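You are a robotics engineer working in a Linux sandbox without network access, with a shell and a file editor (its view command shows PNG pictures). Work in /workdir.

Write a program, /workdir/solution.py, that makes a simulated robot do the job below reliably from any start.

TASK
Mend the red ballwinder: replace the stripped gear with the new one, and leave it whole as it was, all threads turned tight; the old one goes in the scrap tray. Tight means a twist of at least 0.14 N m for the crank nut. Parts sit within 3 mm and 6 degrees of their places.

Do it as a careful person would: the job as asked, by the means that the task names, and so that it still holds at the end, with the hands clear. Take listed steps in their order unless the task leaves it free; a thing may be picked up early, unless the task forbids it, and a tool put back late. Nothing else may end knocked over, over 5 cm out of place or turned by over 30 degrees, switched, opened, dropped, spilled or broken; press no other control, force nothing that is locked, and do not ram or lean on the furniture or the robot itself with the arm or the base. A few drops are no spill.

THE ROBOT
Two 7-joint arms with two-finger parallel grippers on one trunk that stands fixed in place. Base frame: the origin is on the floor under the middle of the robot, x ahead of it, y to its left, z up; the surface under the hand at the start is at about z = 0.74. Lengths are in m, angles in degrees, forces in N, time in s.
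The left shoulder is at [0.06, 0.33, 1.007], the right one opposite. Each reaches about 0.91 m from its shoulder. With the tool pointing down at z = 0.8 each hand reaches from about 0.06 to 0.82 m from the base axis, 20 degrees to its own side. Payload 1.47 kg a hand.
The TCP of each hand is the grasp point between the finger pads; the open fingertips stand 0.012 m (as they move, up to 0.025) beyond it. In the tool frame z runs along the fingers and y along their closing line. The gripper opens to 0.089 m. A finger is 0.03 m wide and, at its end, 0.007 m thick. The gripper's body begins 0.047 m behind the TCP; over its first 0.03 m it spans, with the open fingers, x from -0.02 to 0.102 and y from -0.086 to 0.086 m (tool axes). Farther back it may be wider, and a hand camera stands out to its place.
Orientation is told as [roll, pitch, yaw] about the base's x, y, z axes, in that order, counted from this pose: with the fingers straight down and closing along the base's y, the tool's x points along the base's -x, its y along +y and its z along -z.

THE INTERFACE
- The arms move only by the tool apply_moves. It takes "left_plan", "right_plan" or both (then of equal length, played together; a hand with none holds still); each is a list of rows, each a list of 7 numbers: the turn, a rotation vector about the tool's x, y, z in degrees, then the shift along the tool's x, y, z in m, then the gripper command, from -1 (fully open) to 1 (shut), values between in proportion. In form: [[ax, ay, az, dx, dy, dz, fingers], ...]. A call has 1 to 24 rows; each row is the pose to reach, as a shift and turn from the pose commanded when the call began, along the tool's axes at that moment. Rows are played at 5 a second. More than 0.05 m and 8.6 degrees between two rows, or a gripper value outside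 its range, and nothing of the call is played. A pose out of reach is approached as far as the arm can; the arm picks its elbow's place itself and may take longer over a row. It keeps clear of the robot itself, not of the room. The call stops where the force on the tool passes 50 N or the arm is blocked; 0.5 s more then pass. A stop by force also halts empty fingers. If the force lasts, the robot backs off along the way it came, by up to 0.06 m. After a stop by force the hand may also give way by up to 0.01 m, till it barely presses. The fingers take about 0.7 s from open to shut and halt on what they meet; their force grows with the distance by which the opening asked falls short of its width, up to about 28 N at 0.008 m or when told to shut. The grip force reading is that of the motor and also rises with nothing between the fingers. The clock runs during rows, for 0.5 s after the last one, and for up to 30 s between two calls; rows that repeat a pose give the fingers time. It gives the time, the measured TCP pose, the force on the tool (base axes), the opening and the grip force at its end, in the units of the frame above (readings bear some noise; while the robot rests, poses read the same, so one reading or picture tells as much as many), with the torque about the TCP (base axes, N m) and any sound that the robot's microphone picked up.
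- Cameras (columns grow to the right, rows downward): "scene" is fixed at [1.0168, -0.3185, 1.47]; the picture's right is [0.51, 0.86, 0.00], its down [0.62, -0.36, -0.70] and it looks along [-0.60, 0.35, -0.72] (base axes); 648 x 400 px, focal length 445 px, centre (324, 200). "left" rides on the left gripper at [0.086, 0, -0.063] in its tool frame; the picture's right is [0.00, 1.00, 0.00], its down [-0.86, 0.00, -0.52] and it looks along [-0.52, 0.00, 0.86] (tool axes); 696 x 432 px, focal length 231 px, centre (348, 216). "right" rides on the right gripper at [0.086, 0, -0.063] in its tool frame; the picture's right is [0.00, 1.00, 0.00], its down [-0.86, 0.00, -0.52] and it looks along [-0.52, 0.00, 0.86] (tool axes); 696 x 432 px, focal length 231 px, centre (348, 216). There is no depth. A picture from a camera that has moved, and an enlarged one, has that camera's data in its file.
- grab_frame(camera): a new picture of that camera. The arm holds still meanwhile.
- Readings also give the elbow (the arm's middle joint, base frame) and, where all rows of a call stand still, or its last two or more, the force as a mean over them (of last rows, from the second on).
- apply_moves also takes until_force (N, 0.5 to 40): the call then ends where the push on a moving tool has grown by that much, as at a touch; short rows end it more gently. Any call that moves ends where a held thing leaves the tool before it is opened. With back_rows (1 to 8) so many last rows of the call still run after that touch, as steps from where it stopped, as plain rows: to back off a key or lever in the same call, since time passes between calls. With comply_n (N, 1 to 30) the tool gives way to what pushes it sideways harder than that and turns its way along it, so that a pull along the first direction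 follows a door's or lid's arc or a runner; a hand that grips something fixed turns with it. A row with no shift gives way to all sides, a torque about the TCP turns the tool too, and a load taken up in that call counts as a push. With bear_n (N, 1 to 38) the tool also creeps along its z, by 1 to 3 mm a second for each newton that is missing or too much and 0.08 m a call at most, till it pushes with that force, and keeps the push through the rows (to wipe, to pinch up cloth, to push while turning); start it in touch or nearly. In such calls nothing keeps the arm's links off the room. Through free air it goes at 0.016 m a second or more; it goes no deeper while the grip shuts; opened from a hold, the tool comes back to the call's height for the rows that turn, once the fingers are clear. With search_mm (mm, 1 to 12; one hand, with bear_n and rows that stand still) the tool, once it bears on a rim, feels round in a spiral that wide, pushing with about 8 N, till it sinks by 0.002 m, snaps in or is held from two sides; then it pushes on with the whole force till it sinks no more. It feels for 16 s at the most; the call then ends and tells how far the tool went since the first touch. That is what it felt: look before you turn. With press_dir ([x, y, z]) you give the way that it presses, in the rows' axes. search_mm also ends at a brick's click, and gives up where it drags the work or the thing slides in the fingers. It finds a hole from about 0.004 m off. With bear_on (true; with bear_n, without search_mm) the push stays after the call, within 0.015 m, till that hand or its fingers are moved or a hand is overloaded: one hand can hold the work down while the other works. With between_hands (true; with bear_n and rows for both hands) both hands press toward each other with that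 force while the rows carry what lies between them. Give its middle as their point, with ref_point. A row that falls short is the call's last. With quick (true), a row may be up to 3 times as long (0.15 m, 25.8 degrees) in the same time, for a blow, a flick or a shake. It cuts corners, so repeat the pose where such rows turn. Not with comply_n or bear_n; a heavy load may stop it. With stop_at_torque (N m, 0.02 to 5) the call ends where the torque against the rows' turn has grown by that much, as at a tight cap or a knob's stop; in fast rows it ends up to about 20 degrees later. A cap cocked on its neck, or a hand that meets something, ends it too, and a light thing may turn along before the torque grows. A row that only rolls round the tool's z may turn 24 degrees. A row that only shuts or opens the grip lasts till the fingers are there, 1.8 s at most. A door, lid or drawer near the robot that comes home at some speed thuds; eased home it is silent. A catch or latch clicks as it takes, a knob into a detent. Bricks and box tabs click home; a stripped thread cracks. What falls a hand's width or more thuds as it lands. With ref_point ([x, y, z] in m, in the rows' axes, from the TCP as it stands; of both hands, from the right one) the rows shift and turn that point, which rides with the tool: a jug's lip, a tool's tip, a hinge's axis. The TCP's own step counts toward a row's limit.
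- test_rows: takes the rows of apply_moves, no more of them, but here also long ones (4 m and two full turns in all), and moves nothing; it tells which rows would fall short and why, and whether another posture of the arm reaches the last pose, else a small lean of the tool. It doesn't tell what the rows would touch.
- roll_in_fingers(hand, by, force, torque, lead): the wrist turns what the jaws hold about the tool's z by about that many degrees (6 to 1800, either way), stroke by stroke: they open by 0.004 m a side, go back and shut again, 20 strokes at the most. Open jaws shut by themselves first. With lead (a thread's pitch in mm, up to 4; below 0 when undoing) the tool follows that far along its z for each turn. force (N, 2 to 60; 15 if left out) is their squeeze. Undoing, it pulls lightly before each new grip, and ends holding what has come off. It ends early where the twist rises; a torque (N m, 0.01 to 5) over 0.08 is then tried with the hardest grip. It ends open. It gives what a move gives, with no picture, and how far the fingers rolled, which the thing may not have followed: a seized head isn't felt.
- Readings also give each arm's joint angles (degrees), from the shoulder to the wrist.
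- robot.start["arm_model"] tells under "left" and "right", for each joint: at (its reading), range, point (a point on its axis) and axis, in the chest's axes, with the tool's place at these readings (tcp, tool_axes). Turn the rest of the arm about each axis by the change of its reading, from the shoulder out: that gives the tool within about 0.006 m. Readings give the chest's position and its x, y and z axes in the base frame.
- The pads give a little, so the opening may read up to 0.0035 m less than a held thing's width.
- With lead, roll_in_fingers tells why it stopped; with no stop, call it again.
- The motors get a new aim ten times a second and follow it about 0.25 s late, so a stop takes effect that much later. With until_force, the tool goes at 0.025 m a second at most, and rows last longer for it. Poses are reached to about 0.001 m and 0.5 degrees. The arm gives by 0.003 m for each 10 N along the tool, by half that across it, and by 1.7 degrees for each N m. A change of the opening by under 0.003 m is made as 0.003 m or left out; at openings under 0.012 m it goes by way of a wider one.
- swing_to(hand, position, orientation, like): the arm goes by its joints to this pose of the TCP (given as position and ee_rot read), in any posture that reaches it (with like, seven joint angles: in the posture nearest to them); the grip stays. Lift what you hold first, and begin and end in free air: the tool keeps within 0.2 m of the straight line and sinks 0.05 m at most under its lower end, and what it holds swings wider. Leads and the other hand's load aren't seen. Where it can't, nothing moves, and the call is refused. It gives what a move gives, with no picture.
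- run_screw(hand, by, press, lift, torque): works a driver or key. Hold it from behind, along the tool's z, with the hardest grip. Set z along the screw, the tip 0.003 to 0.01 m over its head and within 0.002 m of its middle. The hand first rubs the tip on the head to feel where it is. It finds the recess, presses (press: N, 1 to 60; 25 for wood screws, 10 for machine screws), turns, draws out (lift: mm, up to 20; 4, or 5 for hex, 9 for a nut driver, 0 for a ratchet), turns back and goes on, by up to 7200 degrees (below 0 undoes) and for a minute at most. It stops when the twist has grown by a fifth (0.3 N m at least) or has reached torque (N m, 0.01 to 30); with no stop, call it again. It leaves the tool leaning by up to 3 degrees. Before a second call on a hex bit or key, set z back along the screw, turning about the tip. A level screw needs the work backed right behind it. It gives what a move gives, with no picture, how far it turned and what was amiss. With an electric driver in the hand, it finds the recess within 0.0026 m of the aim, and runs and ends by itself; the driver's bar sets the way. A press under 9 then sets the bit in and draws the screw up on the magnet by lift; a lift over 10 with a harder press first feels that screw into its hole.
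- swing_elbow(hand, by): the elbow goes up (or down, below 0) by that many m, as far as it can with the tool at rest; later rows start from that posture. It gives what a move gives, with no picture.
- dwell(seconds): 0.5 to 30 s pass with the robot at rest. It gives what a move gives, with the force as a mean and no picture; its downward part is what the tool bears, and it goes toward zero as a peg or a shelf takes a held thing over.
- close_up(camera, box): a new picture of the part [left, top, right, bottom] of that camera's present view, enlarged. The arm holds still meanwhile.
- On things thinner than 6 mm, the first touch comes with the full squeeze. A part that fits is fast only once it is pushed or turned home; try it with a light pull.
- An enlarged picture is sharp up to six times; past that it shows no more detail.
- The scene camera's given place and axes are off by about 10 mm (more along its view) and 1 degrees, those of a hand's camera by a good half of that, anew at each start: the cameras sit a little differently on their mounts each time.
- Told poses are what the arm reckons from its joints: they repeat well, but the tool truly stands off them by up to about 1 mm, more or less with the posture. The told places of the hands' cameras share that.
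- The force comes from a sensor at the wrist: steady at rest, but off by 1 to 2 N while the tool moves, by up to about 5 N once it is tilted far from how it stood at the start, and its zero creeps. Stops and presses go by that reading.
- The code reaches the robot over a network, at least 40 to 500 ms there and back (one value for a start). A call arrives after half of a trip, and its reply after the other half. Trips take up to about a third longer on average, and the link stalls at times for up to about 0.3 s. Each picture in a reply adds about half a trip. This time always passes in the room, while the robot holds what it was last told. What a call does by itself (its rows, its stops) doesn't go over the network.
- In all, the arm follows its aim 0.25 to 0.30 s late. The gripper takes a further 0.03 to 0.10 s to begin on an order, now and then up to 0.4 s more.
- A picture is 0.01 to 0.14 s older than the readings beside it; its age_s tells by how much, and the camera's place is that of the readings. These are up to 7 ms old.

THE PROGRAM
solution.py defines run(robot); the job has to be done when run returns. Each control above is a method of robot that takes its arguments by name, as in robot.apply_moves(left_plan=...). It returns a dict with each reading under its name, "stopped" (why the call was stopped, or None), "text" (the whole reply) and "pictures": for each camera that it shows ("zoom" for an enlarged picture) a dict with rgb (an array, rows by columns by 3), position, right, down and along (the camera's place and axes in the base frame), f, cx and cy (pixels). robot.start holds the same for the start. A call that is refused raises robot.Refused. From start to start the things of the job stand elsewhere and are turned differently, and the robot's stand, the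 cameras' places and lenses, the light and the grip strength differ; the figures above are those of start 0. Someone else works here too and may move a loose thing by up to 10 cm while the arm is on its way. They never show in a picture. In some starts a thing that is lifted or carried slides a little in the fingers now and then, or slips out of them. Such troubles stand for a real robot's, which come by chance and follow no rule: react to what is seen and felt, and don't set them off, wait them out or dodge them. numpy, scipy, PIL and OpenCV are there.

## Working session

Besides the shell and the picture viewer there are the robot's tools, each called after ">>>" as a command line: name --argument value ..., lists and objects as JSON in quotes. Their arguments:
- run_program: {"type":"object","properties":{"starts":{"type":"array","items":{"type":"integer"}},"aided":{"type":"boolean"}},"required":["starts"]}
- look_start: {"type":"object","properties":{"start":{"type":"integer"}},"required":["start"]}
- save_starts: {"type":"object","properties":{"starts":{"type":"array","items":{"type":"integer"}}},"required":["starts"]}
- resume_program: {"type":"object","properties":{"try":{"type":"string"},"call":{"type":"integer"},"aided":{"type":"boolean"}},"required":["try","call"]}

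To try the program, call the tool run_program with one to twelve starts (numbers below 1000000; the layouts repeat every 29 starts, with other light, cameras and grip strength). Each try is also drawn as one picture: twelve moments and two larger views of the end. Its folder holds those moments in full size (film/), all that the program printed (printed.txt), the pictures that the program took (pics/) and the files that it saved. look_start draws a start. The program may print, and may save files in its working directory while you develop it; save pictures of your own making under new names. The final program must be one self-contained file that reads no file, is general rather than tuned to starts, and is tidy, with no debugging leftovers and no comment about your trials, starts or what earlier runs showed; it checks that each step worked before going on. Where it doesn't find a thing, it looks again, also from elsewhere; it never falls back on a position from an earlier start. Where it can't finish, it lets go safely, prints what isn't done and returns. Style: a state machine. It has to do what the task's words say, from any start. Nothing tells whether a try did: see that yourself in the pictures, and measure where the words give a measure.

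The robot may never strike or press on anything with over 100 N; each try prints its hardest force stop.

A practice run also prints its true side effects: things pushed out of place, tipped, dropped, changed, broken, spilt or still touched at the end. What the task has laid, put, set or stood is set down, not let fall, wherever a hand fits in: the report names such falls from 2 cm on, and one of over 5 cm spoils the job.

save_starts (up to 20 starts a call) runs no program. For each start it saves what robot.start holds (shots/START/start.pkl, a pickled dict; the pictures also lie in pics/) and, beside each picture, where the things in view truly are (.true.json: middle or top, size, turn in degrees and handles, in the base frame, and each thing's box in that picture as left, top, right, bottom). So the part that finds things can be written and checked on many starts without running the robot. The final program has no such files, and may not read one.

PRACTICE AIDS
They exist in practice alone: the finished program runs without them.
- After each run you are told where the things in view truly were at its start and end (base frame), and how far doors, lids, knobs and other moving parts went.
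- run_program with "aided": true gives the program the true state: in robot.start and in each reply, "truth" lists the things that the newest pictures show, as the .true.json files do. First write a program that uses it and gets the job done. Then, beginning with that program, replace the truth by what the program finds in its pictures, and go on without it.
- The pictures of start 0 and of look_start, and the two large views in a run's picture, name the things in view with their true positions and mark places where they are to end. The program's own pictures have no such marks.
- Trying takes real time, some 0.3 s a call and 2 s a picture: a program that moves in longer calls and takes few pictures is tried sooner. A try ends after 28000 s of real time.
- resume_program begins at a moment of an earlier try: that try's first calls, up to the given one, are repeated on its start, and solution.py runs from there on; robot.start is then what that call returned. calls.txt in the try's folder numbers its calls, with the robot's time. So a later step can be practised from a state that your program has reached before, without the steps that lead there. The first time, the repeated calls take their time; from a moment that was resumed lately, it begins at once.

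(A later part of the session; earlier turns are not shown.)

>>> run_program --starts '[0,1,3,6,8,10,12,16,20,25,27,28]' --aided true

```text
start 0: the program ran to its end; ended at 1263 s after 657 calls; force stops 0; side effects: none; picture: runs/012_start0/film.png
truly, at the start (base frame, m): ballwinder base middle [0.572, -0.045, 0.798], turned 55.0 degrees; new gear middle [0.601, 0.236, 0.765], turned -50.0 degrees; gear guard middle [0.552, -0.074, 0.78], turned 55.0 degrees; ballwinder crank middle [0.562, -0.092, 0.81], turned 55.0 degrees; crank nut middle [0.547, -0.082, 0.81], turned 55.0 degrees; scrap tray top [0.648, -0.279, 0.744], turned 88.0 degrees; scrap tray middle [0.648, -0.279, 0.75], turned 88.0 degrees; small yellow t-shirt middle [0.678, -0.47, 0.751], its own corners (two of the hem, then the upper outer ends) [[0.644, -0.363, 0.754], [0.72, -0.359, 0.748], [0.743, -0.436, 0.749], [0.611, -0.444, 0.751]], the middle of its top edge [0.667, -0.359, 0.75], 27% lying open
truly, at the end (base frame, m): ballwinder base middle [0.572, -0.045, 0.798], turned 55.0 degrees; new gear middle [0.601, 0.236, 0.765], turned -50.0 degrees; gear guard middle [0.466, 0.148, 0.744], turned 55.0 degrees; ballwinder crank middle [0.458, 0.028, 0.764], turned 55.0 degrees; crank nut middle [0.42, -0.041, 0.747], turned 116.0 degrees; stripped gear middle [0.419, -0.12, 0.756], turned 66.0 degrees; scrap tray top [0.648, -0.279, 0.744], turned 88.0 degrees; scrap tray middle [0.648, -0.279, 0.75], turned 88.0 degrees; repair board middle [0.635, 0.203, 0.751], turned 96.0 degrees
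1246 Not done: the new gear isn't fitted; the guard isn't fitted; the crank isn't fitted; the nut isn't fitted; the nut isn't tight; the old gear isn't in the tray

start 1: the program ran to its end; ended at 1441 s after 776 calls; force stops 0; side effects: none; picture: runs/012_start1/film.png
truly, at the start (base frame, m): ballwinder base middle [0.693, 0.15, 0.798], turned 85.0 degrees; new gear middle [0.568, 0.404, 0.763], turned -89.0 degrees; gear guard middle [0.69, 0.115, 0.78], turned 85.0 degrees; ballwinder crank middle [0.708, 0.103, 0.81], turned 85.0 degrees; crank nut middle [0.689, 0.105, 0.81], turned 85.0 degrees; stripped gear middle [0.689, 0.105, 0.779], turned 85.0 degrees; scrap tray top [0.694, -0.121, 0.744], turned 95.0 degrees; repair board middle [0.64, 0.379, 0.751], turned 103.0 degrees
truly, at the end (base frame, m): ballwinder base middle [0.69, 0.149, 0.798], turned 83.0 degrees; new gear middle [0.568, 0.404, 0.763], turned -89.0 degrees; gear guard middle [0.541, -0.031, 0.744], turned 83.0 degrees; ballwinder crank middle [0.581, 0.058, 0.764], turned 86.0 degrees; crank nut middle [0.587, 0.061, 0.761], turned -104.0 degrees; stripped gear middle [0.48, 0.081, 0.756], turned -37.0 degrees; scrap tray top [0.694, -0.121, 0.744], turned 95.0 degrees; repair board middle [0.64, 0.379, 0.751], turned 103.0 degrees
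322 UNSCREW: the nut slipped out of the fingers
400 SEARCH: can't find the nut
485 SEARCH: can't find the nut
598 PICK: the crank binds on the spindle
682 PUT_DOWN: the tray isn't where it was
710 PUT_DOWN: the tray isn't where it was
739 PUT_DOWN: the tray isn't where it was
767 PUT_DOWN: the tray isn't where it was
787 SEARCH: the left hand was stopped: stopped in row 21 (left hand): the held thing left the tool; the commanded pose is now the measured one
864 PUT_DOWN: the tray isn't where it was
1422 Not done: the new gear isn't fitted; the guard isn't fitted; the crank isn't fitted; the nut isn't fitted; the nut isn't tight; the old gear isn't in the tray

start 3: the program ran to its end; ended at 762 s after 405 calls; force stops 0; side effects: none; picture: runs/012_start3/film.png
truly, at the start (base frame, m): ballwinder base middle [0.579, 0.035, 0.798], turned -77.0 degrees; new gear middle [0.666, -0.309, 0.762], turned -147.0 degrees; gear guard middle [0.571, 0.069, 0.78], turned -77.0 degrees; ballwinder crank middle [0.55, 0.074, 0.81], turned -77.0 degrees; crank nut middle [0.569, 0.079, 0.81], turned -77.0 degrees; stripped gear middle [0.569, 0.079, 0.779], turned -77.0 degrees; scrap tray top [0.661, 0.217, 0.744], turned -85.0 degrees
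truly, at the end (base frame, m): ballwinder base middle [0.579, 0.035, 0.798], turned -77.0 degrees; new gear middle [0.569, 0.079, 0.779], turned -77.0 degrees; gear guard middle [0.571, 0.07, 0.78], turned -77.0 degrees; ballwinder crank middle [0.397, -0.045, 0.764], turned -77.0 degrees; crank nut middle [0.44, 0.04, 0.747], turned 2.0 degrees; stripped gear middle [0.663, 0.219, 0.76], turned -77.0 degrees; scrap tray top [0.661, 0.217, 0.744], turned -85.0 degrees; bead organiser red lid middle [0.287, -0.549, 0.786], turned to -0.0 degrees (shut 0.0, open 110.0); bead organiser orange lid middle [0.247, -0.551, 0.786], turned to -0.0 degrees (shut 0.0, open 110.0); bead organiser yellow lid middle [0.208, -0.553, 0.786], turned to -0.0 degrees (shut 0.0, open 110.0); bead organiser green lid middle [0.168, -0.556, 0.786], turned to -0.0 degrees (shut 0.0, open 110.0); bead organiser middle [0.188, -0.557, 0.772], turned -176.0 degrees; small yellow t-shirt middle [0.653, 0.417, 0.751], its own corners (two of the hem, then the upper outer ends) [[0.688, 0.311, 0.754], [0.612, 0.306, 0.748], [0.588, 0.383, 0.749], [0.72, 0.393, 0.751]], the middle of its top edge [0.665, 0.307, 0.75], 27% lying open; bead organiser blue lid middle [0.129, -0.558, 0.786], turned to -0.0 degrees (shut 0.0, open 110.0)
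truly, parts that move: bead organiser red lid turns from 0 (shut) to 110 (open) degrees: -0 at the start, -0 to -0 on the way, -0 at the end; bead organiser orange lid turns from 0 (shut) to 110 (open) degrees: -0 at the start, -0 to -0 on the way, -0 at the end; bead organiser yellow lid turns from 0 (shut) to 110 (open) degrees: -0 at the start, -0 to -0 on the way, -0 at the end; bead organiser green lid turns from 0 (shut) to 110 (open) degrees: -0 at the start, -0 to -0 on the way, -0 at the end; bead organiser blue lid turns from 0 (shut) to 110 (open) degrees: -0 at the start, -0 to -0 on the way, -0 at the end
468 FIT: the new gear doesn't go down on the spindle
488 FIT: the new gear doesn't go down on the spindle
564 FIT: the crank doesn't go down on the spindle
580 FIT: the crank doesn't go down on the spindle
591 FIT: the crank doesn't go down on the spindle
604 FIT: the crank doesn't go down on the spindle
617 FIT: the crank doesn't go down on the spindle
634 FIT: the crank doesn't go down on the spindle
648 FIT: the crank doesn't go down on the spindle
663 FIT: the crank doesn't go down on the spindle
680 FIT: the crank doesn't go down on the spindle
695 FIT: the crank doesn't go down on the spindle
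708 FIT: the crank doesn't go down on the spindle
725 FIT: the crank doesn't go down on the spindle
742 FIT: the crank doesn't go down on the spindle
742 Not done: the crank isn't fitted; the nut isn't fitted; the nut isn't tight

start 6: the program ran to its end; ended at 98 s after 60 calls; force stops 0; side effects: none; picture: runs/012_start6/film.png
truly, at the start (base frame, m): ballwinder base middle [0.701, 0.112, 0.798], turned 113.0 degrees; new gear middle [0.588, 0.429, 0.765], turned -179.0 degrees; gear guard middle [0.715, 0.08, 0.78], turned 113.0 degrees; ballwinder crank middle [0.737, 0.078, 0.81], turned 113.0 degrees; crank nut middle [0.719, 0.071, 0.81], turned 113.0 degrees; stripped gear middle [0.719, 0.071, 0.779], turned 113.0 degrees; scrap tray top [0.682, -0.095, 0.744], turned 82.0 degrees
truly, at the end (base frame, m): ballwinder base middle [0.701, 0.112, 0.798], turned 113.0 degrees; new gear middle [0.588, 0.429, 0.765], turned -179.0 degrees; gear guard middle [0.715, 0.08, 0.78], turned 113.0 degrees; ballwinder crank middle [0.737, 0.078, 0.81], turned 113.0 degrees; crank nut middle [0.719, 0.071, 0.81], turned 113.0 degrees; stripped gear middle [0.719, 0.071, 0.779], turned 113.0 degrees; scrap tray top [0.682, -0.095, 0.744], turned 82.0 degrees; repair board middle [0.615, 0.385, 0.751], turned 108.0 degrees; small yellow t-shirt middle [0.668, -0.305, 0.751], its own corners (two of the hem, then the upper outer ends) [[0.635, -0.197, 0.754], [0.71, -0.194, 0.748], [0.733, -0.271, 0.749], [0.602, -0.279, 0.751]], the middle of its top edge [0.657, -0.194, 0.75], 27% lying open
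82 UNSCREW: no way to grip the nut
84 UNSCREW: no way to grip the nut
85 UNSCREW: no way to grip the nut
86 UNSCREW: no way to grip the nut
87 UNSCREW: no way to grip the nut
88 UNSCREW: no way to grip the nut
89 UNSCREW: no way to grip the nut
90 UNSCREW: no way to grip the nut
90 UNSCREW: no way to grip the nut
92 UNSCREW: no way to grip the nut
92 UNSCREW: no way to grip the nut
93 UNSCREW: no way to grip the nut
94 UNSCREW: no way to grip the nut
95 UNSCREW: no way to grip the nut
96 UNSCREW: no way to grip the nut
96 Not done: the new gear isn't fitted; the nut isn't tight; the old gear isn't in the tray

start 8: the program ran to its end; ended at 1234 s after 620 calls; force stops 0; side effects: none; picture: runs/012_start8/film.png
truly, at the start (base frame, m): ballwinder base middle [0.659, -0.051, 0.798], turned 122.0 degrees; new gear middle [0.747, 0.204, 0.764], turned 157.0 degrees; gear guard middle [0.678, -0.081, 0.78], turned 122.0 degrees; ballwinder crank middle [0.699, -0.079, 0.81], turned 122.0 degrees; crank nut middle [0.683, -0.089, 0.81], turned 122.0 degrees; stripped gear middle [0.683, -0.089, 0.779], turned 122.0 degrees; scrap tray top [0.756, -0.281, 0.744], turned 95.0 degrees
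truly, at the end (base frame, m): ballwinder base middle [0.659, -0.051, 0.798], turned 122.0 degrees; new gear middle [0.747, 0.204, 0.764], turned 157.0 degrees; gear guard middle [0.534, -0.152, 0.744], turned 122.0 degrees; ballwinder crank middle [0.491, 0.021, 0.764], turned 153.0 degrees; crank nut middle [0.541, -0.06, 0.747], turned 176.0 degrees; stripped gear middle [0.441, -0.061, 0.756], turned 133.0 degrees; scrap tray top [0.756, -0.281, 0.744], turned 95.0 degrees
432 PUT_DOWN: the tray isn't where it was
1226 Not done: the new gear isn't fitted; the guard isn't fitted; the crank isn't fitted; the nut isn't fitted; the nut isn't tight; the old gear isn't in the tray

start 10: the program ran to its end; ended at 763 s after 411 calls; force stops 0; side effects: none; picture: runs/012_start10/film.png
truly, at the start (base frame, m): ballwinder base middle [0.699, 0.037, 0.798], turned 36.0 degrees; new gear middle [0.777, 0.277, 0.765], turned 82.0 degrees; gear guard middle [0.67, 0.016, 0.78], turned 36.0 degrees; ballwinder crank middle [0.674, -0.005, 0.81], turned 36.0 degrees; crank nut middle [0.662, 0.011, 0.81], turned 36.0 degrees; stripped gear middle [0.662, 0.011, 0.779], turned 36.0 degrees; scrap tray top [0.748, -0.212, 0.744], turned 88.0 degrees
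truly, at the end (base frame, m): ballwinder base middle [0.699, 0.037, 0.798], turned 36.0 degrees; gear guard middle [0.67, 0.016, 0.78], turned 36.0 degrees; ballwinder crank middle [0.674, -0.005, 0.81], turned 37.0 degrees; crank nut middle [0.577, -0.029, 0.747], turned -177.0 degrees; stripped gear middle [0.74, -0.214, 0.76], turned 36.0 degrees; scrap tray top [0.748, -0.212, 0.744], turned 88.0 degrees
494 FIT: the new gear doesn't go down on the spindle
607 PICK: the right hand was stopped: stopped in row 4 (right hand): the held thing left the tool; the commanded pose is now the measured one
629 FIT: the right hand was stopped: stopped in row 10 (right hand): the held thing left the tool; the commanded pose is now the measured one
663 PICK: the nut isn't where it was
701 PICK: the nut isn't where it was
712 PICK: the nut isn't where it was
747 PICK: the nut isn't where it was
753 PICK: no way to grip the nut
755 PICK: no way to grip the nut
756 PICK: no way to grip the nut
757 PICK: no way to grip the nut
758 PICK: no way to grip the nut
758 PICK: no way to grip the nut
759 PICK: no way to grip the nut
760 PICK: no way to grip the nut
760 Not done: the nut isn't fitted; the nut isn't tight

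start 12: the program ran to its end; ended at 1552 s after 981 calls; force stops 0; side effects: none; picture: runs/012_start12/film.png
truly, at the start (base frame, m): ballwinder base middle [0.652, 0.028, 0.798], turned 110.0 degrees; new gear middle [0.592, 0.279, 0.762], turned -91.0 degrees; gear guard middle [0.665, -0.005, 0.78], turned 110.0 degrees; ballwinder crank middle [0.686, -0.007, 0.81], turned 110.0 degrees; crank nut middle [0.668, -0.014, 0.81], turned 110.0 degrees; stripped gear middle [0.668, -0.014, 0.779], turned 110.0 degrees; scrap tray top [0.705, -0.229, 0.744], turned 113.0 degrees; repair board middle [0.66, 0.251, 0.751], turned 89.0 degrees; scrap tray middle [0.705, -0.229, 0.75], turned 113.0 degrees
truly, at the end (base frame, m): ballwinder base middle [0.652, 0.028, 0.798], turned 110.0 degrees; new gear middle [0.592, 0.279, 0.762], turned -91.0 degrees; gear guard middle [0.664, -0.005, 0.78], turned 110.0 degrees; ballwinder crank middle [0.707, -0.002, 0.798], turned 112.0 degrees; crank nut middle [0.54, 0.0, 0.747], turned -179.0 degrees; stripped gear middle [0.668, -0.014, 0.779], turned 111.0 degrees; scrap tray top [0.705, -0.229, 0.744], turned 113.0 degrees; repair board middle [0.66, 0.251, 0.751], turned 89.0 degrees
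26 SURVEY: the winder isn't where it was
394 PICK: the crank slipped out of the fingers
480 SEARCH: can't find the crank
572 SEARCH: can't find the crank
660 SEARCH: can't find the crank
747 SEARCH: can't find the crank
836 SEARCH: can't find the crank
930 SEARCH: can't find the crank
1021 SEARCH: can't find the crank
1112 SEARCH: can't find the crank
1200 SEARCH: can't find the crank
1287 SEARCH: can't find the crank
1374 SEARCH: can't find the crank
1461 SEARCH: can't find the crank
1546 SEARCH: can't find the crank
1546 Not done: the new gear isn't fitted; the crank isn't fitted; the nut isn't fitted; the nut isn't tight; the old gear isn't in the tray

start 16: the program ran to its end; ended at 856 s after 312 calls; force stops 0; side effects: none; picture: runs/012_start16/film.png
truly, at the start (base frame, m): ballwinder base middle [0.654, 0.066, 0.798], turned -3.0 degrees; new gear middle [0.71, 0.211, 0.765], turned 76.0 degrees; gear guard middle [0.619, 0.068, 0.78], turned -3.0 degrees; ballwinder crank middle [0.608, 0.05, 0.81], turned -3.0 degrees; crank nut middle [0.609, 0.069, 0.81], turned -3.0 degrees; scrap tray top [0.727, -0.221, 0.744], turned 106.0 degrees
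truly, at the end (base frame, m): ballwinder base middle [0.654, 0.066, 0.798], turned -3.0 degrees; new gear middle [0.609, 0.069, 0.779], turned 117.0 degrees; gear guard middle [0.619, 0.067, 0.78], turned -4.0 degrees; ballwinder crank middle [0.608, 0.05, 0.81], turned -4.0 degrees; crank nut middle [0.609, 0.068, 0.81], turned -123.0 degrees; stripped gear middle [0.727, -0.218, 0.76], turned -3.0 degrees; scrap tray top [0.727, -0.221, 0.744], turned 106.0 degrees
623 PICK: the nut isn't where it was
855 Done: the new gear is in, the nut is tight and the old gear is in the tray.

start 20: the program ran to its end; ended at 842 s after 389 calls; force stops 0; side effects: none; picture: runs/012_start20/film.png
truly, at the start (base frame, m): ballwinder base middle [0.525, 0.001, 0.798], turned 81.0 degrees; new gear middle [0.698, 0.235, 0.764], turned -77.0 degrees; gear guard middle [0.519, -0.034, 0.78], turned 81.0 degrees; ballwinder crank middle [0.536, -0.047, 0.81], turned 81.0 degrees; crank nut middle [0.517, -0.044, 0.81], turned 81.0 degrees; stripped gear middle [0.517, -0.044, 0.779], turned 81.0 degrees; scrap tray top [0.639, -0.198, 0.744], turned 82.0 degrees; repair board middle [0.638, 0.247, 0.751], turned 81.0 degrees; scrap tray middle [0.639, -0.198, 0.75], turned 82.0 degrees
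truly, at the end (base frame, m): ballwinder base middle [0.524, 0.0, 0.798], turned 80.0 degrees; new gear middle [0.516, -0.044, 0.779], turned -100.0 degrees; gear guard middle [0.518, -0.035, 0.78], turned 80.0 degrees; ballwinder crank middle [0.535, -0.048, 0.81], turned 78.0 degrees; crank nut middle [0.516, -0.044, 0.81], turned 85.0 degrees; stripped gear middle [0.637, -0.197, 0.76], turned 52.0 degrees; scrap tray top [0.639, -0.198, 0.744], turned 82.0 degrees; repair board middle [0.638, 0.247, 0.751], turned 81.0 degrees; small yellow t-shirt middle [0.66, -0.436, 0.751], its own corners (two of the hem, then the upper outer ends) [[0.633, -0.327, 0.754], [0.708, -0.328, 0.748], [0.727, -0.406, 0.749], [0.595, -0.407, 0.751]], the middle of its top edge [0.656, -0.325, 0.75], 27% lying open
338 PUT_DOWN: the left hand was stopped: stopped in row 7 (left hand): the held thing left the tool; the commanded pose is now the measured one
413 FIT: can't make out the new gear in the hand
417 FIT: can't make out the new gear in the hand
422 FIT: can't make out the new gear in the hand
426 FIT: can't make out the new gear in the hand
431 FIT: can't make out the new gear in the hand
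435 FIT: can't make out the new gear in the hand
520 FIT: the crank doesn't go down on the spindle
534 FIT: the crank doesn't go down on the spindle
548 FIT: the crank doesn't go down on the spindle
561 FIT: the crank doesn't go down on the spindle
573 FIT: the crank doesn't go down on the spindle
588 FIT: the crank doesn't go down on the spindle
603 FIT: the crank doesn't go down on the spindle
833 INSPECT: the tray isn't where it was
833 Not done: the last check

start 25: the program ran to its end; ended at 1231 s after 668 calls; force stops 0; side effects: none; picture: runs/012_start25/film.png
truly, at the start (base frame, m): ballwinder base middle [0.548, -0.087, 0.798], turned 142.0 degrees; new gear middle [0.696, 0.181, 0.763], turned -94.0 degrees; gear guard middle [0.576, -0.108, 0.78], turned 142.0 degrees; ballwinder crank middle [0.595, -0.1, 0.81], turned 142.0 degrees; crank nut middle [0.583, -0.115, 0.81], turned 142.0 degrees; stripped gear middle [0.584, -0.114, 0.779], turned 142.0 degrees; scrap tray top [0.668, -0.271, 0.744], turned 101.0 degrees; scrap tray middle [0.668, -0.271, 0.75], turned 101.0 degrees; small yellow t-shirt middle [0.643, -0.518, 0.751], its own corners (two of the hem, then the upper outer ends) [[0.617, -0.408, 0.754], [0.693, -0.411, 0.748], [0.71, -0.489, 0.749], [0.578, -0.488, 0.751]], the middle of its top edge [0.64, -0.407, 0.75], 27% lying open
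truly, at the end (base frame, m): ballwinder base middle [0.548, -0.087, 0.798], turned 142.0 degrees; new gear middle [0.696, 0.181, 0.763], turned -94.0 degrees; gear guard middle [0.433, 0.087, 0.744], turned 142.0 degrees; ballwinder crank middle [0.434, -0.142, 0.764], turned 141.0 degrees; crank nut middle [0.398, -0.041, 0.747], turned -73.0 degrees; stripped gear middle [0.501, -0.2, 0.756], turned 146.0 degrees; scrap tray top [0.668, -0.271, 0.744], turned 101.0 degrees; small yellow t-shirt middle [0.643, -0.518, 0.751], its own corners (two of the hem, then the upper outer ends) [[0.617, -0.408, 0.754], [0.693, -0.411, 0.748], [0.71, -0.489, 0.749], [0.578, -0.488, 0.751]], the middle of its top edge [0.64, -0.407, 0.75], 27% lying open; scrap tray middle [0.668, -0.271, 0.75], turned 101.0 degrees
1212 Not done: the new gear isn't fitted; the guard isn't fitted; the crank isn't fitted; the nut isn't fitted; the nut isn't tight; the old gear isn't in the tray

start 27: the program ran to its end; ended at 1503 s after 674 calls; force stops 0; side effects: none; picture: runs/012_start27/film.png
truly, at the start (base frame, m): ballwinder base middle [0.611, 0.042, 0.798], turned 24.0 degrees; new gear middle [0.767, 0.266, 0.765], turned -11.0 degrees; gear guard middle [0.579, 0.027, 0.78], turned 24.0 degrees; ballwinder crank middle [0.578, 0.006, 0.81], turned 24.0 degrees; crank nut middle [0.57, 0.023, 0.81], turned 24.0 degrees; stripped gear middle [0.57, 0.023, 0.779], turned 24.0 degrees; scrap tray top [0.706, -0.165, 0.744], turned 101.0 degrees
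truly, at the end (base frame, m): ballwinder base middle [0.611, 0.042, 0.798], turned 24.0 degrees; new gear middle [0.767, 0.266, 0.765], turned -11.0 degrees; gear guard middle [0.449, 0.144, 0.744], turned 24.0 degrees; ballwinder crank middle [0.428, -0.08, 0.764], turned 24.0 degrees; crank nut middle [0.44, 0.019, 0.747], turned -10.0 degrees; stripped gear middle [0.519, -0.1, 0.756], turned 24.0 degrees; scrap tray top [0.706, -0.165, 0.744], turned 101.0 degrees
1483 Not done: the new gear isn't fitted; the guard isn't fitted; the crank isn't fitted; the nut isn't fitted; the nut isn't tight; the old gear isn't in the tray

start 28: the program ran to its end; ended at 1295 s after 633 calls; force stops 0; side effects: none; picture: runs/012_start28/film.png
truly, at the start (base frame, m): ballwinder base middle [0.552, -0.042, 0.798], turned -108.0 degrees; new gear middle [0.709, -0.222, 0.765], turned -75.0 degrees; gear guard middle [0.563, -0.008, 0.78], turned -108.0 degrees; ballwinder crank middle [0.548, 0.007, 0.81], turned -108.0 degrees; crank nut middle [0.566, 0.001, 0.81], turned -108.0 degrees; stripped gear middle [0.566, 0.001, 0.779], turned -108.0 degrees; scrap tray top [0.6, 0.209, 0.744], turned -96.0 degrees; scrap tray middle [0.6, 0.209, 0.75], turned -96.0 degrees; small yellow t-shirt middle [0.595, 0.41, 0.751], its own corners (two of the hem, then the upper outer ends) [[0.636, 0.306, 0.754], [0.561, 0.297, 0.748], [0.532, 0.372, 0.749], [0.663, 0.39, 0.751]], the middle of its top edge [0.613, 0.301, 0.75], 27% lying open
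truly, at the end (base frame, m): ballwinder base middle [0.552, -0.042, 0.798], turned -108.0 degrees; new gear middle [0.709, -0.222, 0.765], turned -75.0 degrees; gear guard middle [0.437, 0.192, 0.744], turned -108.0 degrees; ballwinder crank middle [0.398, 0.089, 0.764], turned -109.0 degrees; crank nut middle [0.44, 0.0, 0.747], turned -133.0 degrees; stripped gear middle [0.4, -0.06, 0.756], turned -94.0 degrees; scrap tray top [0.6, 0.209, 0.744], turned -96.0 degrees; bead organiser red lid middle [0.283, -0.574, 0.786], turned to -0.0 degrees (shut 0.0, open 110.0); bead organiser orange lid middle [0.243, -0.579, 0.786], turned to -0.0 degrees (shut 0.0, open 110.0); small yellow t-shirt middle [0.595, 0.41, 0.751], its own corners (two of the hem, then the upper outer ends) [[0.636, 0.306, 0.754], [0.561, 0.297, 0.748], [0.532, 0.372, 0.749], [0.663, 0.39, 0.751]], the middle of its top edge [0.613, 0.301, 0.75], 27% lying open; bead organiser yellow lid middle [0.204, -0.583, 0.786], turned to -0.0 degrees (shut 0.0, open 110.0); scrap tray middle [0.6, 0.209, 0.75], turned -96.0 degrees; bead organiser green lid middle [0.164, -0.588, 0.786], turned to -0.0 degrees (shut 0.0, open 110.0); bead organiser middle [0.184, -0.588, 0.772], turned -173.0 degrees
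truly, parts that move: bead organiser red lid turns from 0 (shut) to 110 (open) degrees: -0 at the start, -0 to -0 on the way, -0 at the end; bead organiser orange lid turns from 0 (shut) to 110 (open) degrees: -0 at the start, -0 to -0 on the way, -0 at the end; bead organiser yellow lid turns from 0 (shut) to 110 (open) degrees: -0 at the start, -0 to -0 on the way, -0 at the end; bead organiser green lid turns from 0 (shut) to 110 (open) degrees: -0 at the start, -0 to -0 on the way, -0 at the end
1276 Not done: the new gear isn't fitted; the guard isn't fitted; the crank isn't fitted; the nut isn't fitted; the nut isn't tight; the old gear isn't in the tray
```

```bash
cd /workdir && ls && wc -l src/*.py dev/*.py && cat src/a_geo.py src/b_vis.py
```

```text
__pycache__
build.sh
dev
m.py
mont.py
pics
runs
shots
solution.py
src
start0
tab.py
   301 src/a_geo.py
   176 src/b_vis.py
   173 src/c_arm.py
   171 src/d_bench.py
   257 src/e_job.py
   401 src/f_run.py
    54 dev/bundle.py
    36 dev/dims.py
    26 dev/e1.py
    37 dev/e2.py
    16 dev/e3.py
    73 dev/e4.py
    60 dev/e5.py
    31 dev/e6.py
     7 dev/ed.py
    62 dev/fit0.py
    25 dev/k.py
    76 dev/lib0.py
    84 dev/lib1.py
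    15 dev/t1.py
    16 dev/t10.py
    19 dev/t11.py
    22 dev/t12.py
    33 dev/t13.py
    28 dev/t14.py
    14 dev/t15.py
    10 dev/t16.py
    17 dev/t2.py
    16 dev/t3.py
    32 dev/t4.py
    44 dev/t5.py
    18 dev/t6.py
    17 dev/t7.py
    19 dev/t8.py
    13 dev/t9.py
    71 dev/trace.py
    28 dev/tv.py
   106 dev/vis0.py
  2604 total
"""Replace the stripped gear of the red ballwinder.

The parts are found by fitting edge models to the hand cameras' pictures. A state
machine takes the winder apart, scraps the old gear and builds it up again.
Lengths are in m and angles in degrees; only the models are drawn in mm.
"""
import enum
import functools
import itertools
from dataclasses import dataclass

import cv2
import numpy as np
from scipy.optimize import least_squares
from scipy.spatial.transform import Rotation

MM = 0.001
TABLE = 0.74
UP = np.array([0.0, 0.0, 1.0])
TOOL_DOWN = np.diag([-1.0, 1.0, -1.0])


class Setback(Exception):
    """A step didn't work; the job takes stock and tries again."""


# ---------------------------------------------------------------- geometry

def turn(x=0.0, y=0.0, z=0.0):
    return Rotation.from_rotvec([x, y, z], degrees=True).as_matrix()


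def turn_vector(R):
    return Rotation.from_matrix(R).as_rotvec(degrees=True)


def wrap(angle, period=360.0):
    return (angle + period / 2) % period - period / 2


def heading(angle):
    return np.array([np.cos(np.radians(angle)), np.sin(np.radians(angle)), 0.0])


def bearing(v):
    return np.degrees(np.arctan2(v[1], v[0]))


def yaw_and_lean(R):
    """Splits R into a turn about the vertical and a lean after it (a turn vector)."""
    axis = np.cross(UP, R[:, 2])
    sine = np.linalg.norm(axis)
    angle = np.degrees(np.arctan2(sine, R[2, 2]))
    lean = axis / sine * angle if sine > 1e-9 else np.array([angle, 0.0, 0.0])
    return bearing((turn(*-lean) @ R)[:, 0]), lean


class Pose:
    """A place and its axes; `pose @ other` carries a pose or points along."""

    def __init__(self, p=(0, 0, 0), R=np.eye(3)):
        self.p, self.R = np.array(p, float), np.array(R, float)

    @staticmethod
    def step(d):
        """The pose for three shifts in mm and three turns."""
        return Pose(np.asarray(d[:3]) * MM, turn(*d[3:]))

    def __matmul__(self, other):
        if isinstance(other, Pose):
            return Pose(self.p + self.R @ other.p, self.R @ other.R)
        return np.asarray(other, float) @ self.R.T + self.p

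    def shifted(self, v):
        return Pose(self.p + v, self.R)

    @property
    def inverse(self):
        return Pose(-self.R.T @ self.p, self.R.T)

    @property
    def yaw(self):
        return yaw_and_lean(self.R)[0]

    @property
    def tilt(self):
        return np.degrees(np.arccos(np.clip(self.R[2, 2], -1, 1)))

    def gap(self, other):
        return np.linalg.norm(self.p - other.p), np.linalg.norm(turn_vector(self.R.T @ other.R))


# ---------------------------------------------------------------- models

def circle(radius, count, x=0.0, y=0.0, phase=0.0):
    a = np.radians(phase + np.arange(count) * 360 / count)
    return np.column_stack([x + radius * np.cos(a), y + radius * np.sin(a)])


def rectangle(x0, x1, y0, y1):
    return np.array([[x0, y0], [x1, y0], [x1, y1], [x0, y1]], float)


def teeth(count, x=0.0, phase=0.0):
    """The outline of a gear of module 2."""
    tooth = np.array([[count - 2.5, -2], [count + 2, -0.95], [count + 2, 0.95], [count - 2.5, 2]])
    turns = [turn(z=phase + 360 * k / count)[:2, :2] for k in range(count)]
    return np.vstack([tooth @ R.T for R in turns]) + [x, 0]


def at_height(outline, z):
    return np.column_stack([outline, np.full(len(outline), z)]) * MM


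class Shape:
    """The edges that show in a picture, and the convex solids that hide things or are in the way."""

    def __init__(self):
        self.points, self.tangents, self.surface = np.zeros((3, 0, 3))
        self.round_sides, self.solids = [], []

    def line(self, a, b, count):
        along = (np.arange(count)[:, None] + 0.5) / count
        self.points = np.vstack([self.points, a + (b - a) * along])
        self.tangents = np.vstack([self.tangents, np.tile((b - a) / np.linalg.norm(b - a), (count, 1))])

    def loop(self, outline, z, spacing):
        corners = at_height(outline, z)
        for a, b in zip(corners, np.roll(corners, -1, 0)):
            self.line(a, b, max(1, round(np.linalg.norm(b - a) / MM / spacing)))

    def ring(self, radius, z, count, x=0.0, y=0.0):
        self.points = np.vstack([self.points, at_height(circle(radius, count, x, y), z)])
        self.tangents = np.vstack([self.tangents, at_height(circle(1 / MM, count, phase=90), 0)])

    def solid(self, low_outline, z0, z1, high_outline=None):
        low = at_height(low_outline, z0)
        high = at_height(low_outline if high_outline is None else high_outline, z1)
        normals = np.cross(np.roll(low, -1, 0) - low, high - low)
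        normals /= np.linalg.norm(normals, axis=1)[:, None]
        offsets = np.r_[(normals * low).sum(1), high[0, 2], -low[0, 2]]
        self.solids.append((np.vstack([low, high]), np.vstack([normals, UP, -UP]), offsets))
        rings = [low + (high - low) * f for f in np.linspace(0, 1, 2 + int((z1 - z0) / 15))]
        rings += [cap.mean(0) + (cap - cap.mean(0)) * f for cap in (low, high) for f in (0.4, 0.7, 0.85)]
        dots = [np.linspace(a, b, 1 + int(np.linalg.norm(b - a) / 0.005), endpoint=False)
                for ring in rings for a, b in zip(ring, np.roll(ring, -1, 0))]
        self.surface = np.vstack([self.surface, *dots])

    def cone(self, r0, z0, r1, z1, count=0, x=0.0, y=0.0):
        """A round solid; `count` points mark each side of its silhouette."""
        self.solid(circle(r0, 16, x, y), z0, z1, circle(r1, 16, x, y))
        if count:
            self.round_sides.append((np.array([x, y, 0]) * MM, r0 * MM, z0 * MM, r1 * MM, z1 * MM, count))

    def edges(self, eye):
        """Edge points and their directions, with the silhouettes as seen from `eye`."""
        points, tangents = [self.points], [self.tangents]
        for centre, r0, z0, r1, z1, count in self.round_sides:
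            away = eye - centre
            cosine = (r0 + (r1 - r0) * (eye[2] - z0) / (z1 - z0)) / np.hypot(*away[:2])
            for side in (1, -1) if abs(cosine) < 1 else ():
                out = heading(bearing(away) + side * np.degrees(np.arccos(cosine)))
                a, b = centre + r0 * out + z0 * UP, centre + r1 * out + z1 * UP
                points.append(a + (b - a) * (np.arange(count)[:, None] + 0.5) / count)
                tangents.append(np.tile((b - a) / np.linalg.norm(b - a), (count, 1)))
        return np.vstack(points), np.vstack(tangents)

    def hides(self, points, eye):
        hidden = np.zeros(len(points), bool)
        for _, normals, offsets in self.solids:
            rate = (eye - points) @ normals.T
            rate[np.abs(rate) < 1e-12] = 1e-12
            t = (offsets - 0.12 * MM - points @ normals.T) / rate
            hidden |= np.where(rate > 0, t, 1).min(1) > np.where(rate < 0, t, 0).max(1)
        return hidden


PINS = (-37, 56.5)
SPINDLE_TOP = 73.6 * MM


def winder_shape():
    """The winder without its loose parts: origin under the spindle, x toward the spool."""
    s = Shape()
    s.solid(rectangle(-55, 145, -45, 45), 0, 20)
    s.cone(11, 20, 11, 23)
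    s.ring(11, 23, 40)
    s.cone(4, 23, 4, 72.2, 20)
    s.cone(4, 72.2, 3, 73.6)
    s.ring(3, 73.6, 20)
    for x in PINS:
        s.cone(6, 20, 6, 36, x=x)
        s.ring(6, 36, 24, x)
        s.cone(3, 36, 3, 44, 3, x)
        s.cone(3, 44, 1.8, 47, x=x)
        s.ring(1.8, 47, 10, x)
    s.cone(29.5, 23, 29.5, 33, x=PINS[1])
    s.loop(teeth(32, PINS[1], 180 / 32), 33, 5)
    s.cone(30, 49, 30, 52, x=101)
    s.ring(30, 52, 48, 101)
    s.cone(16, 52, 16, 111, 12, 101)
    s.cone(18, 111, 14, 116, x=101)
    s.cone(2, 20, 8, 105, x=137, y=37)
    return s


def gear_shape():
    s = Shape()
    s.cone(21.5, 0, 21.5, 10)
    s.loop(teeth(24), 10, 2.5)
    s.cone(12, 10, 12, 23, 6)
    s.ring(12, 10, 36)
    s.ring(12, 23, 36)
    boss = circle(9.85, 6, phase=30)
    s.solid(boss, 23, 32)
    s.loop(boss, 23, 2)
    s.loop(boss, 32, 1.2)
    for a, b in zip(at_height(boss, 23), at_height(boss, 32)):
        s.line(a, b, 4)
    s.ring(4.35, 32, 36)
    s.surface = np.vstack([s.surface, at_height(circle(26, 32), 0), at_height(circle(26, 32), 10)])
    return s


def guard_shape():
    s = Shape()
    plate = rectangle(-46, 65.5, -27, 27)
    s.solid(plate, 0, 8)
    s.loop(plate, 0, 3)
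    s.loop(plate, 8, 3)
    s.ring(13, 8, 40)
    for x in PINS:
        s.ring(3.6, 8, 12, x)
    return s


def crank_shape():
    s = Shape()
    s.cone(16, 0, 16, 15, 8)
    s.cone(16, 15, 15, 16)
    s.ring(16, 0, 40)
    s.ring(15, 16, 48)
    s.ring(4.5, 16, 24)
    arm = rectangle(-7.6, 7.6, -52.7, -12)
    s.solid(arm, 8.8, 15.4)
    s.loop(arm, 8.8, 3)
    s.loop(arm, 15.4, 3)
    s.cone(6.4, 15.4, 8.5, 43, 10, y=-45)
    s.cone(8.5, 43, 5, 49, 3, y=-45)
    s.ring(5, 49, 16, y=-45)
    return s


def nut_shape():
    s = Shape()
    s.cone(9, 0, 9, 5)
    s.cone(13, 5, 13, 14, 6)
    s.cone(13, 14, 12.2, 15)
    s.ring(13, 5, 32)
    s.ring(12.2, 15, 48)
    s.ring(4.7, 15, 28)
    return s


def tray_shape():
    s = Shape()
    corners = [circle(10, 12, *(40 * np.sqrt(2) * heading(a + 45))[:2], phase=a)[:4] for a in range(0, 360, 90)]
    s.loop(np.vstack(corners), 20, 3)
    s.solid(rectangle(-42, 42, -42, 42), 0, 4)
    for x0, x1, y0, y1 in ((-50, -46, -46, 46), (46, 50, -46, 46), (-46, 46, -50, -46), (-46, 46, 46, 50)):
        s.solid(rectangle(x0, x1, y0, y1), 12, 20)
    return s


def board_shape():
    s = Shape()
    s.solid(rectangle(-55, 55, -55, 55), 0, 8)
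    s.loop(rectangle(-49, 49, -49, 49), 8, 3)
    s.cone(3.5, 8, 3.5, 23, 12)
    s.ring(3, 23, 16)
    return s


def fingertip(opening):
    """How far the fingertips stand beyond the TCP; they move on an arc."""
    return np.sqrt(0.0485 ** 2 - ((opening - 0.023) / 2) ** 2) - 0.0232


@functools.lru_cache(maxsize=64)
def hand_shape(opening, with_body):
    """The gripper in the hand's frame: z runs up the arm, x away from the camera."""
    s = Shape()
    tip, half = -fingertip(opening) / MM, opening / 2 / MM
    for side in (1, -1):
        for x, y0, y1, z0, z1 in ((15, 0, 7, tip, tip + 42), (9, 7, 14, tip + 15, tip + 42),
                                  (17, 0, 42, tip + 41, 48)):
            s.solid(rectangle(-x, x, *sorted([side * (half + y0), side * (half + y1)])), z0, z1)
    if with_body:
        s.solid(rectangle(-102, 20, -half - 42, half + 42), 47, 77)
        s.solid(circle(55, 12), 77, 250)
    return s


# ---------------------------------------------------------------- vision

# How freely a fit may shift (mm) and turn a thing, by axis.
ON_TABLE = (20, 20, 0.01, 0.01, 0.01, 10)
UPRIGHT = (20, 20, 20, 0.01, 0.01, 10)
LOOSE = (20, 20, 20, 15, 15, 15)


def told_camera(picture):
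    u, _, vt = np.linalg.svd(np.array([picture["right"], picture["down"], picture["along"]]).T)
    return Pose(picture["position"], u @ vt)


def edge_maps(image):
    """For twelve directions, how clearly an edge runs that way at each pixel."""
    image = cv2.GaussianBlur(image, (0, 0), 0.8)
    scale = 0.25 / (image.mean(2, keepdims=True) + 40)
    gx, gy = (cv2.Sobel(image, cv2.CV_32F, dx, 1 - dx) * scale for dx in (1, 0))
    xx, xy, yy = (gx * gx).sum(2), (gx * gy).sum(2), (gy * gy).sum(2)
    strength, total = np.tanh(np.sqrt(xx + yy) / 0.2), xx + yy + 1e-9
    maps = []
    for c, s, _ in (heading(a).tolist() for a in range(0, 180, 15)):
        share = (xx * s * s - 2 * xy * s * c + yy * c * c) / total
        maps.append(strength * share * share * share)
    return maps


class View:
    """A picture and its camera. A group is a list of (shape, pose) that moves as one."""

    def __init__(self, picture, mount, fingers):
        self.image = cv2.GaussianBlur(np.asarray(picture["rgb"], np.float32), (0, 0), 0.8)
        self.focal, self.centre = picture["f"], np.array([picture["cx"], picture["cy"]])
        self.told = told_camera(picture)
        self.camera = self.told @ mount
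        self.fingers = fingers

    def project(self, points):
        seen = (points - self.camera.p) @ self.camera.R
        return self.centre + self.focal * seen[..., :2] / np.maximum(seen[..., 2:], 1e-4)

    def inside(self, pixels):
        return ((pixels > 4) & (pixels < np.array(self.image.shape[1::-1]) - 4)).all(-1)

    def sample(self, pixels, image=None):
        pixels = (pixels - 0.5).astype(np.float32)
        return cv2.remap(self.image if image is None else image, pixels[..., 0], pixels[..., 1],
                         cv2.INTER_LINEAR, borderMode=cv2.BORDER_REPLICATE)

    def hidden(self, points, things):
        hidden = np.zeros(len(points), bool)
        for shape, pose in [*things, self.fingers]:
            hidden |= shape.hides(pose.inverse @ points, pose.inverse @ self.camera.p)
        return hidden

    def edges(self, group, pose, others=()):
        """The group's edge points in view: in its own frame, as pixels, and their normals there."""
        points, tangents = [], []
        for shape, place in group:
            p, t = shape.edges((pose @ place).inverse @ self.camera.p)
            points.append(place @ p)
            tangents.append(t @ place.R.T)
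        points, tangents = np.vstack(points), np.vstack(tangents)
        pixels = self.project(pose @ points)
        along = self.project(pose @ (points + tangents * 1e-4)) - pixels
        length = np.linalg.norm(along, axis=1)
        seen = self.inside(pixels) & (length > 1e-6)
        seen[seen] = ~self.hidden(pose @ points[seen], [(s, pose @ p) for s, p in group] + list(others))
        return points[seen], pixels[seen], along[seen, ::-1] * [1, -1] / length[seen, None]

    def nearest_edges(self, pixels, normals, reach):
        """How far along each normal the likeliest edge lies, and how clear it is."""
        steps = np.arange(-reach - 2.0, reach + 3)
        lines = pixels[:, None] + steps[:, None] * normals[:, None]
        across = normals[:, None, ::-1] * [-1, 1]
        colours = sum(self.sample(lines + k * across) for k in (-1.5, 0, 1.5)) / 3
        slope = np.linalg.norm(colours[:, 2:] - colours[:, :-2], axis=2)
        contrast = slope / (colours[:, 1:-1].mean(2) + 40)
        peaks = (slope[:, 1:-1] >= slope[:, 2:]) & (slope[:, 1:-1] > slope[:, :-2])
        merit = peaks * np.tanh(contrast[:, 1:-1] / 0.25) * np.exp(-0.5 * (steps[2:-2] / (0.6 * reach)) ** 2)
        i, j = np.arange(len(pixels)), merit.argmax(1) + 1
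        a, b, c = slope[i, j - 1], slope[i, j], slope[i, j + 1]
        offsets = steps[j + 1] + np.clip(0.5 * (a - c) / np.minimum(a - 2 * b + c, -1e-6), -0.5, 0.5)
        return offsets, np.clip((contrast[i, j] - 0.03) / 0.08, 0, 1) * (merit.max(1) > 0)

    def fit(self, group, pose, spread, others=(), slack=2.5):
        """Draws a group onto the picture's edges from `slack` mm off; gives (match, pose)."""
        per_mm = self.focal * MM / np.linalg.norm(pose.p - self.camera.p)
        spread, change = np.array(spread, float), np.zeros(6)

        def placed(d):
            return Pose(pose.p + d[:3] * MM, turn(*d[3:]) @ pose.R)

        for reach in np.geomspace(max(3, slack * per_mm), 2.6, 3 if slack < 1 else 6).round().astype(int):
            points, pixels, normals = self.edges(group, placed(change), others)
            if len(points) < 30:
                return 0.0, pose
            offsets, weights = self.nearest_edges(pixels, normals, reach)
            slopes = np.column_stack([((self.project(placed(change + d) @ points) - pixels) * normals).sum(1)
                                      for d in np.eye(6) * 0.01]) / 0.01
            step = np.zeros(6)
            for scale in (0.6, 0.4, 0.25, 0.2):
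                weighted = slopes.T * weights / (1 + ((slopes @ step - offsets) / (scale * reach)) ** 2) ** 2
                step = np.linalg.solve(weighted @ slopes + np.diag(spread ** -2),
                                       weighted @ offsets - change / spread ** 2)
            change = change + step
        match = (weights * np.exp(-((slopes @ step - offsets) / 1.5) ** 2)).sum() / (len(points) + 10)
        return match, placed(change)

    def best_fit(self, group, guesses, spread, others=(), slack=2.5):
        return max((self.fit(group, guess, spread, others, slack) for guess in guesses), key=lambda f: f[0])

    def from_above(self, x, y, z):
        """The picture as a map of the level plane at z."""
        pixels = self.project(np.stack([x, y, np.full_like(x, z)], -1))
        row, column = np.array(x.shape) // 2
        stride = np.linalg.norm(pixels[row, column + 1] - pixels[row, column])
        image = cv2.GaussianBlur(self.image, (0, 0), min(0.4 * stride, 8)) if stride > 2 else None
        return self.sample(pixels, image), self.inside(pixels)

    def search(self, group, centre, half, turns, cell, keep):
        """Slides a group's level edges over a square round `centre`; gives the best poses."""
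        points = np.vstack([place @ shape.points for shape, place in group])
        tangents = np.vstack([shape.tangents @ place.R.T for shape, place in group])
        n, rim = int(half / cell), int(np.linalg.norm(points, axis=1).max() / cell) + 2
        ticks = np.arange(-n - rim, n + rim + 1) * cell
        x, y = np.meshgrid(ticks + centre[0], ticks + centre[1])
        levels, best, which = {}, np.zeros((2 * n + 1,) * 2, np.float32), np.zeros((2 * n + 1,) * 2, int)
        for k, R in enumerate(turns):
            eye = Pose(centre, R).inverse @ self.camera.p
            usable = np.abs(tangents @ R[2]) < 0.5
            for shape, place in group:
                usable[usable] = ~shape.hides(place.inverse @ points[usable], place.inverse @ eye)
            chosen = np.flatnonzero(usable)
            chosen = chosen[np.linspace(0, len(chosen) - 1, min(120, len(chosen))).astype(int)]
            cells = np.rint(points[chosen] @ R.T / [cell, cell, 2 * cell]).astype(int) + [rim, rim, 0]
            directions = np.rint(bearing((tangents[chosen] @ R.T).T) / 15).astype(int) % 12
            score = np.zeros_like(best)
            for (column, row, level), direction in zip(cells, directions):
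                if level not in levels:
                    image, seen = self.from_above(x, y, centre[2] + level * 2 * cell)
                    levels[level] = [m * seen for m in edge_maps(image)]
                score += levels[level][direction][row:row + 2 * n + 1, column:column + 2 * n + 1]
            score /= len(chosen)
            which[score > best] = k
            best = np.maximum(best, score)
        found = []
        for _ in range(keep):
            row, column = np.unravel_index(best.argmax(), best.shape)
            found.append(Pose(centre + np.array([column - n, row - n, 0]) * cell, turns[which[row, column]]))
            cv2.circle(best, (int(column), int(row)), int(max(3, half / 12 / cell)), 0, -1)
        return found

    def colours(self, points):
        """Hues in degrees, saturations and brightnesses at these points."""
        return cv2.cvtColor(self.sample(self.project(points)[None]) / 255, cv2.COLOR_RGB2HSV)[0].T


def solve_mount(sightings, guess):
    """The camera's mounting error and the pose on the table of the thing that all sightings show."""
    def unpack(d):
        return Pose.step(d[:6]), Pose([*guess.p[:2] + d[6:8] * MM, TABLE], turn(z=guess.yaw + d[8]))

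    def misses(d):
        mount, pose = unpack(d)
        for view, points, pixels in sightings:
            view.camera = view.told @ mount
            yield (view.project(pose @ points) - pixels) * np.linalg.norm(pose.p - view.camera.p) / view.focal

    def cost(d):
        return np.concatenate([d[:3] / 8, d[3:6] / 0.5, *(m.ravel() / np.sqrt(len(m)) / (0.08 * MM) for m in misses(d))])

    best = least_squares(cost, np.zeros(9)).x
    return *unpack(best), max(np.linalg.norm(m, axis=1).mean() for m in misses(best))
```

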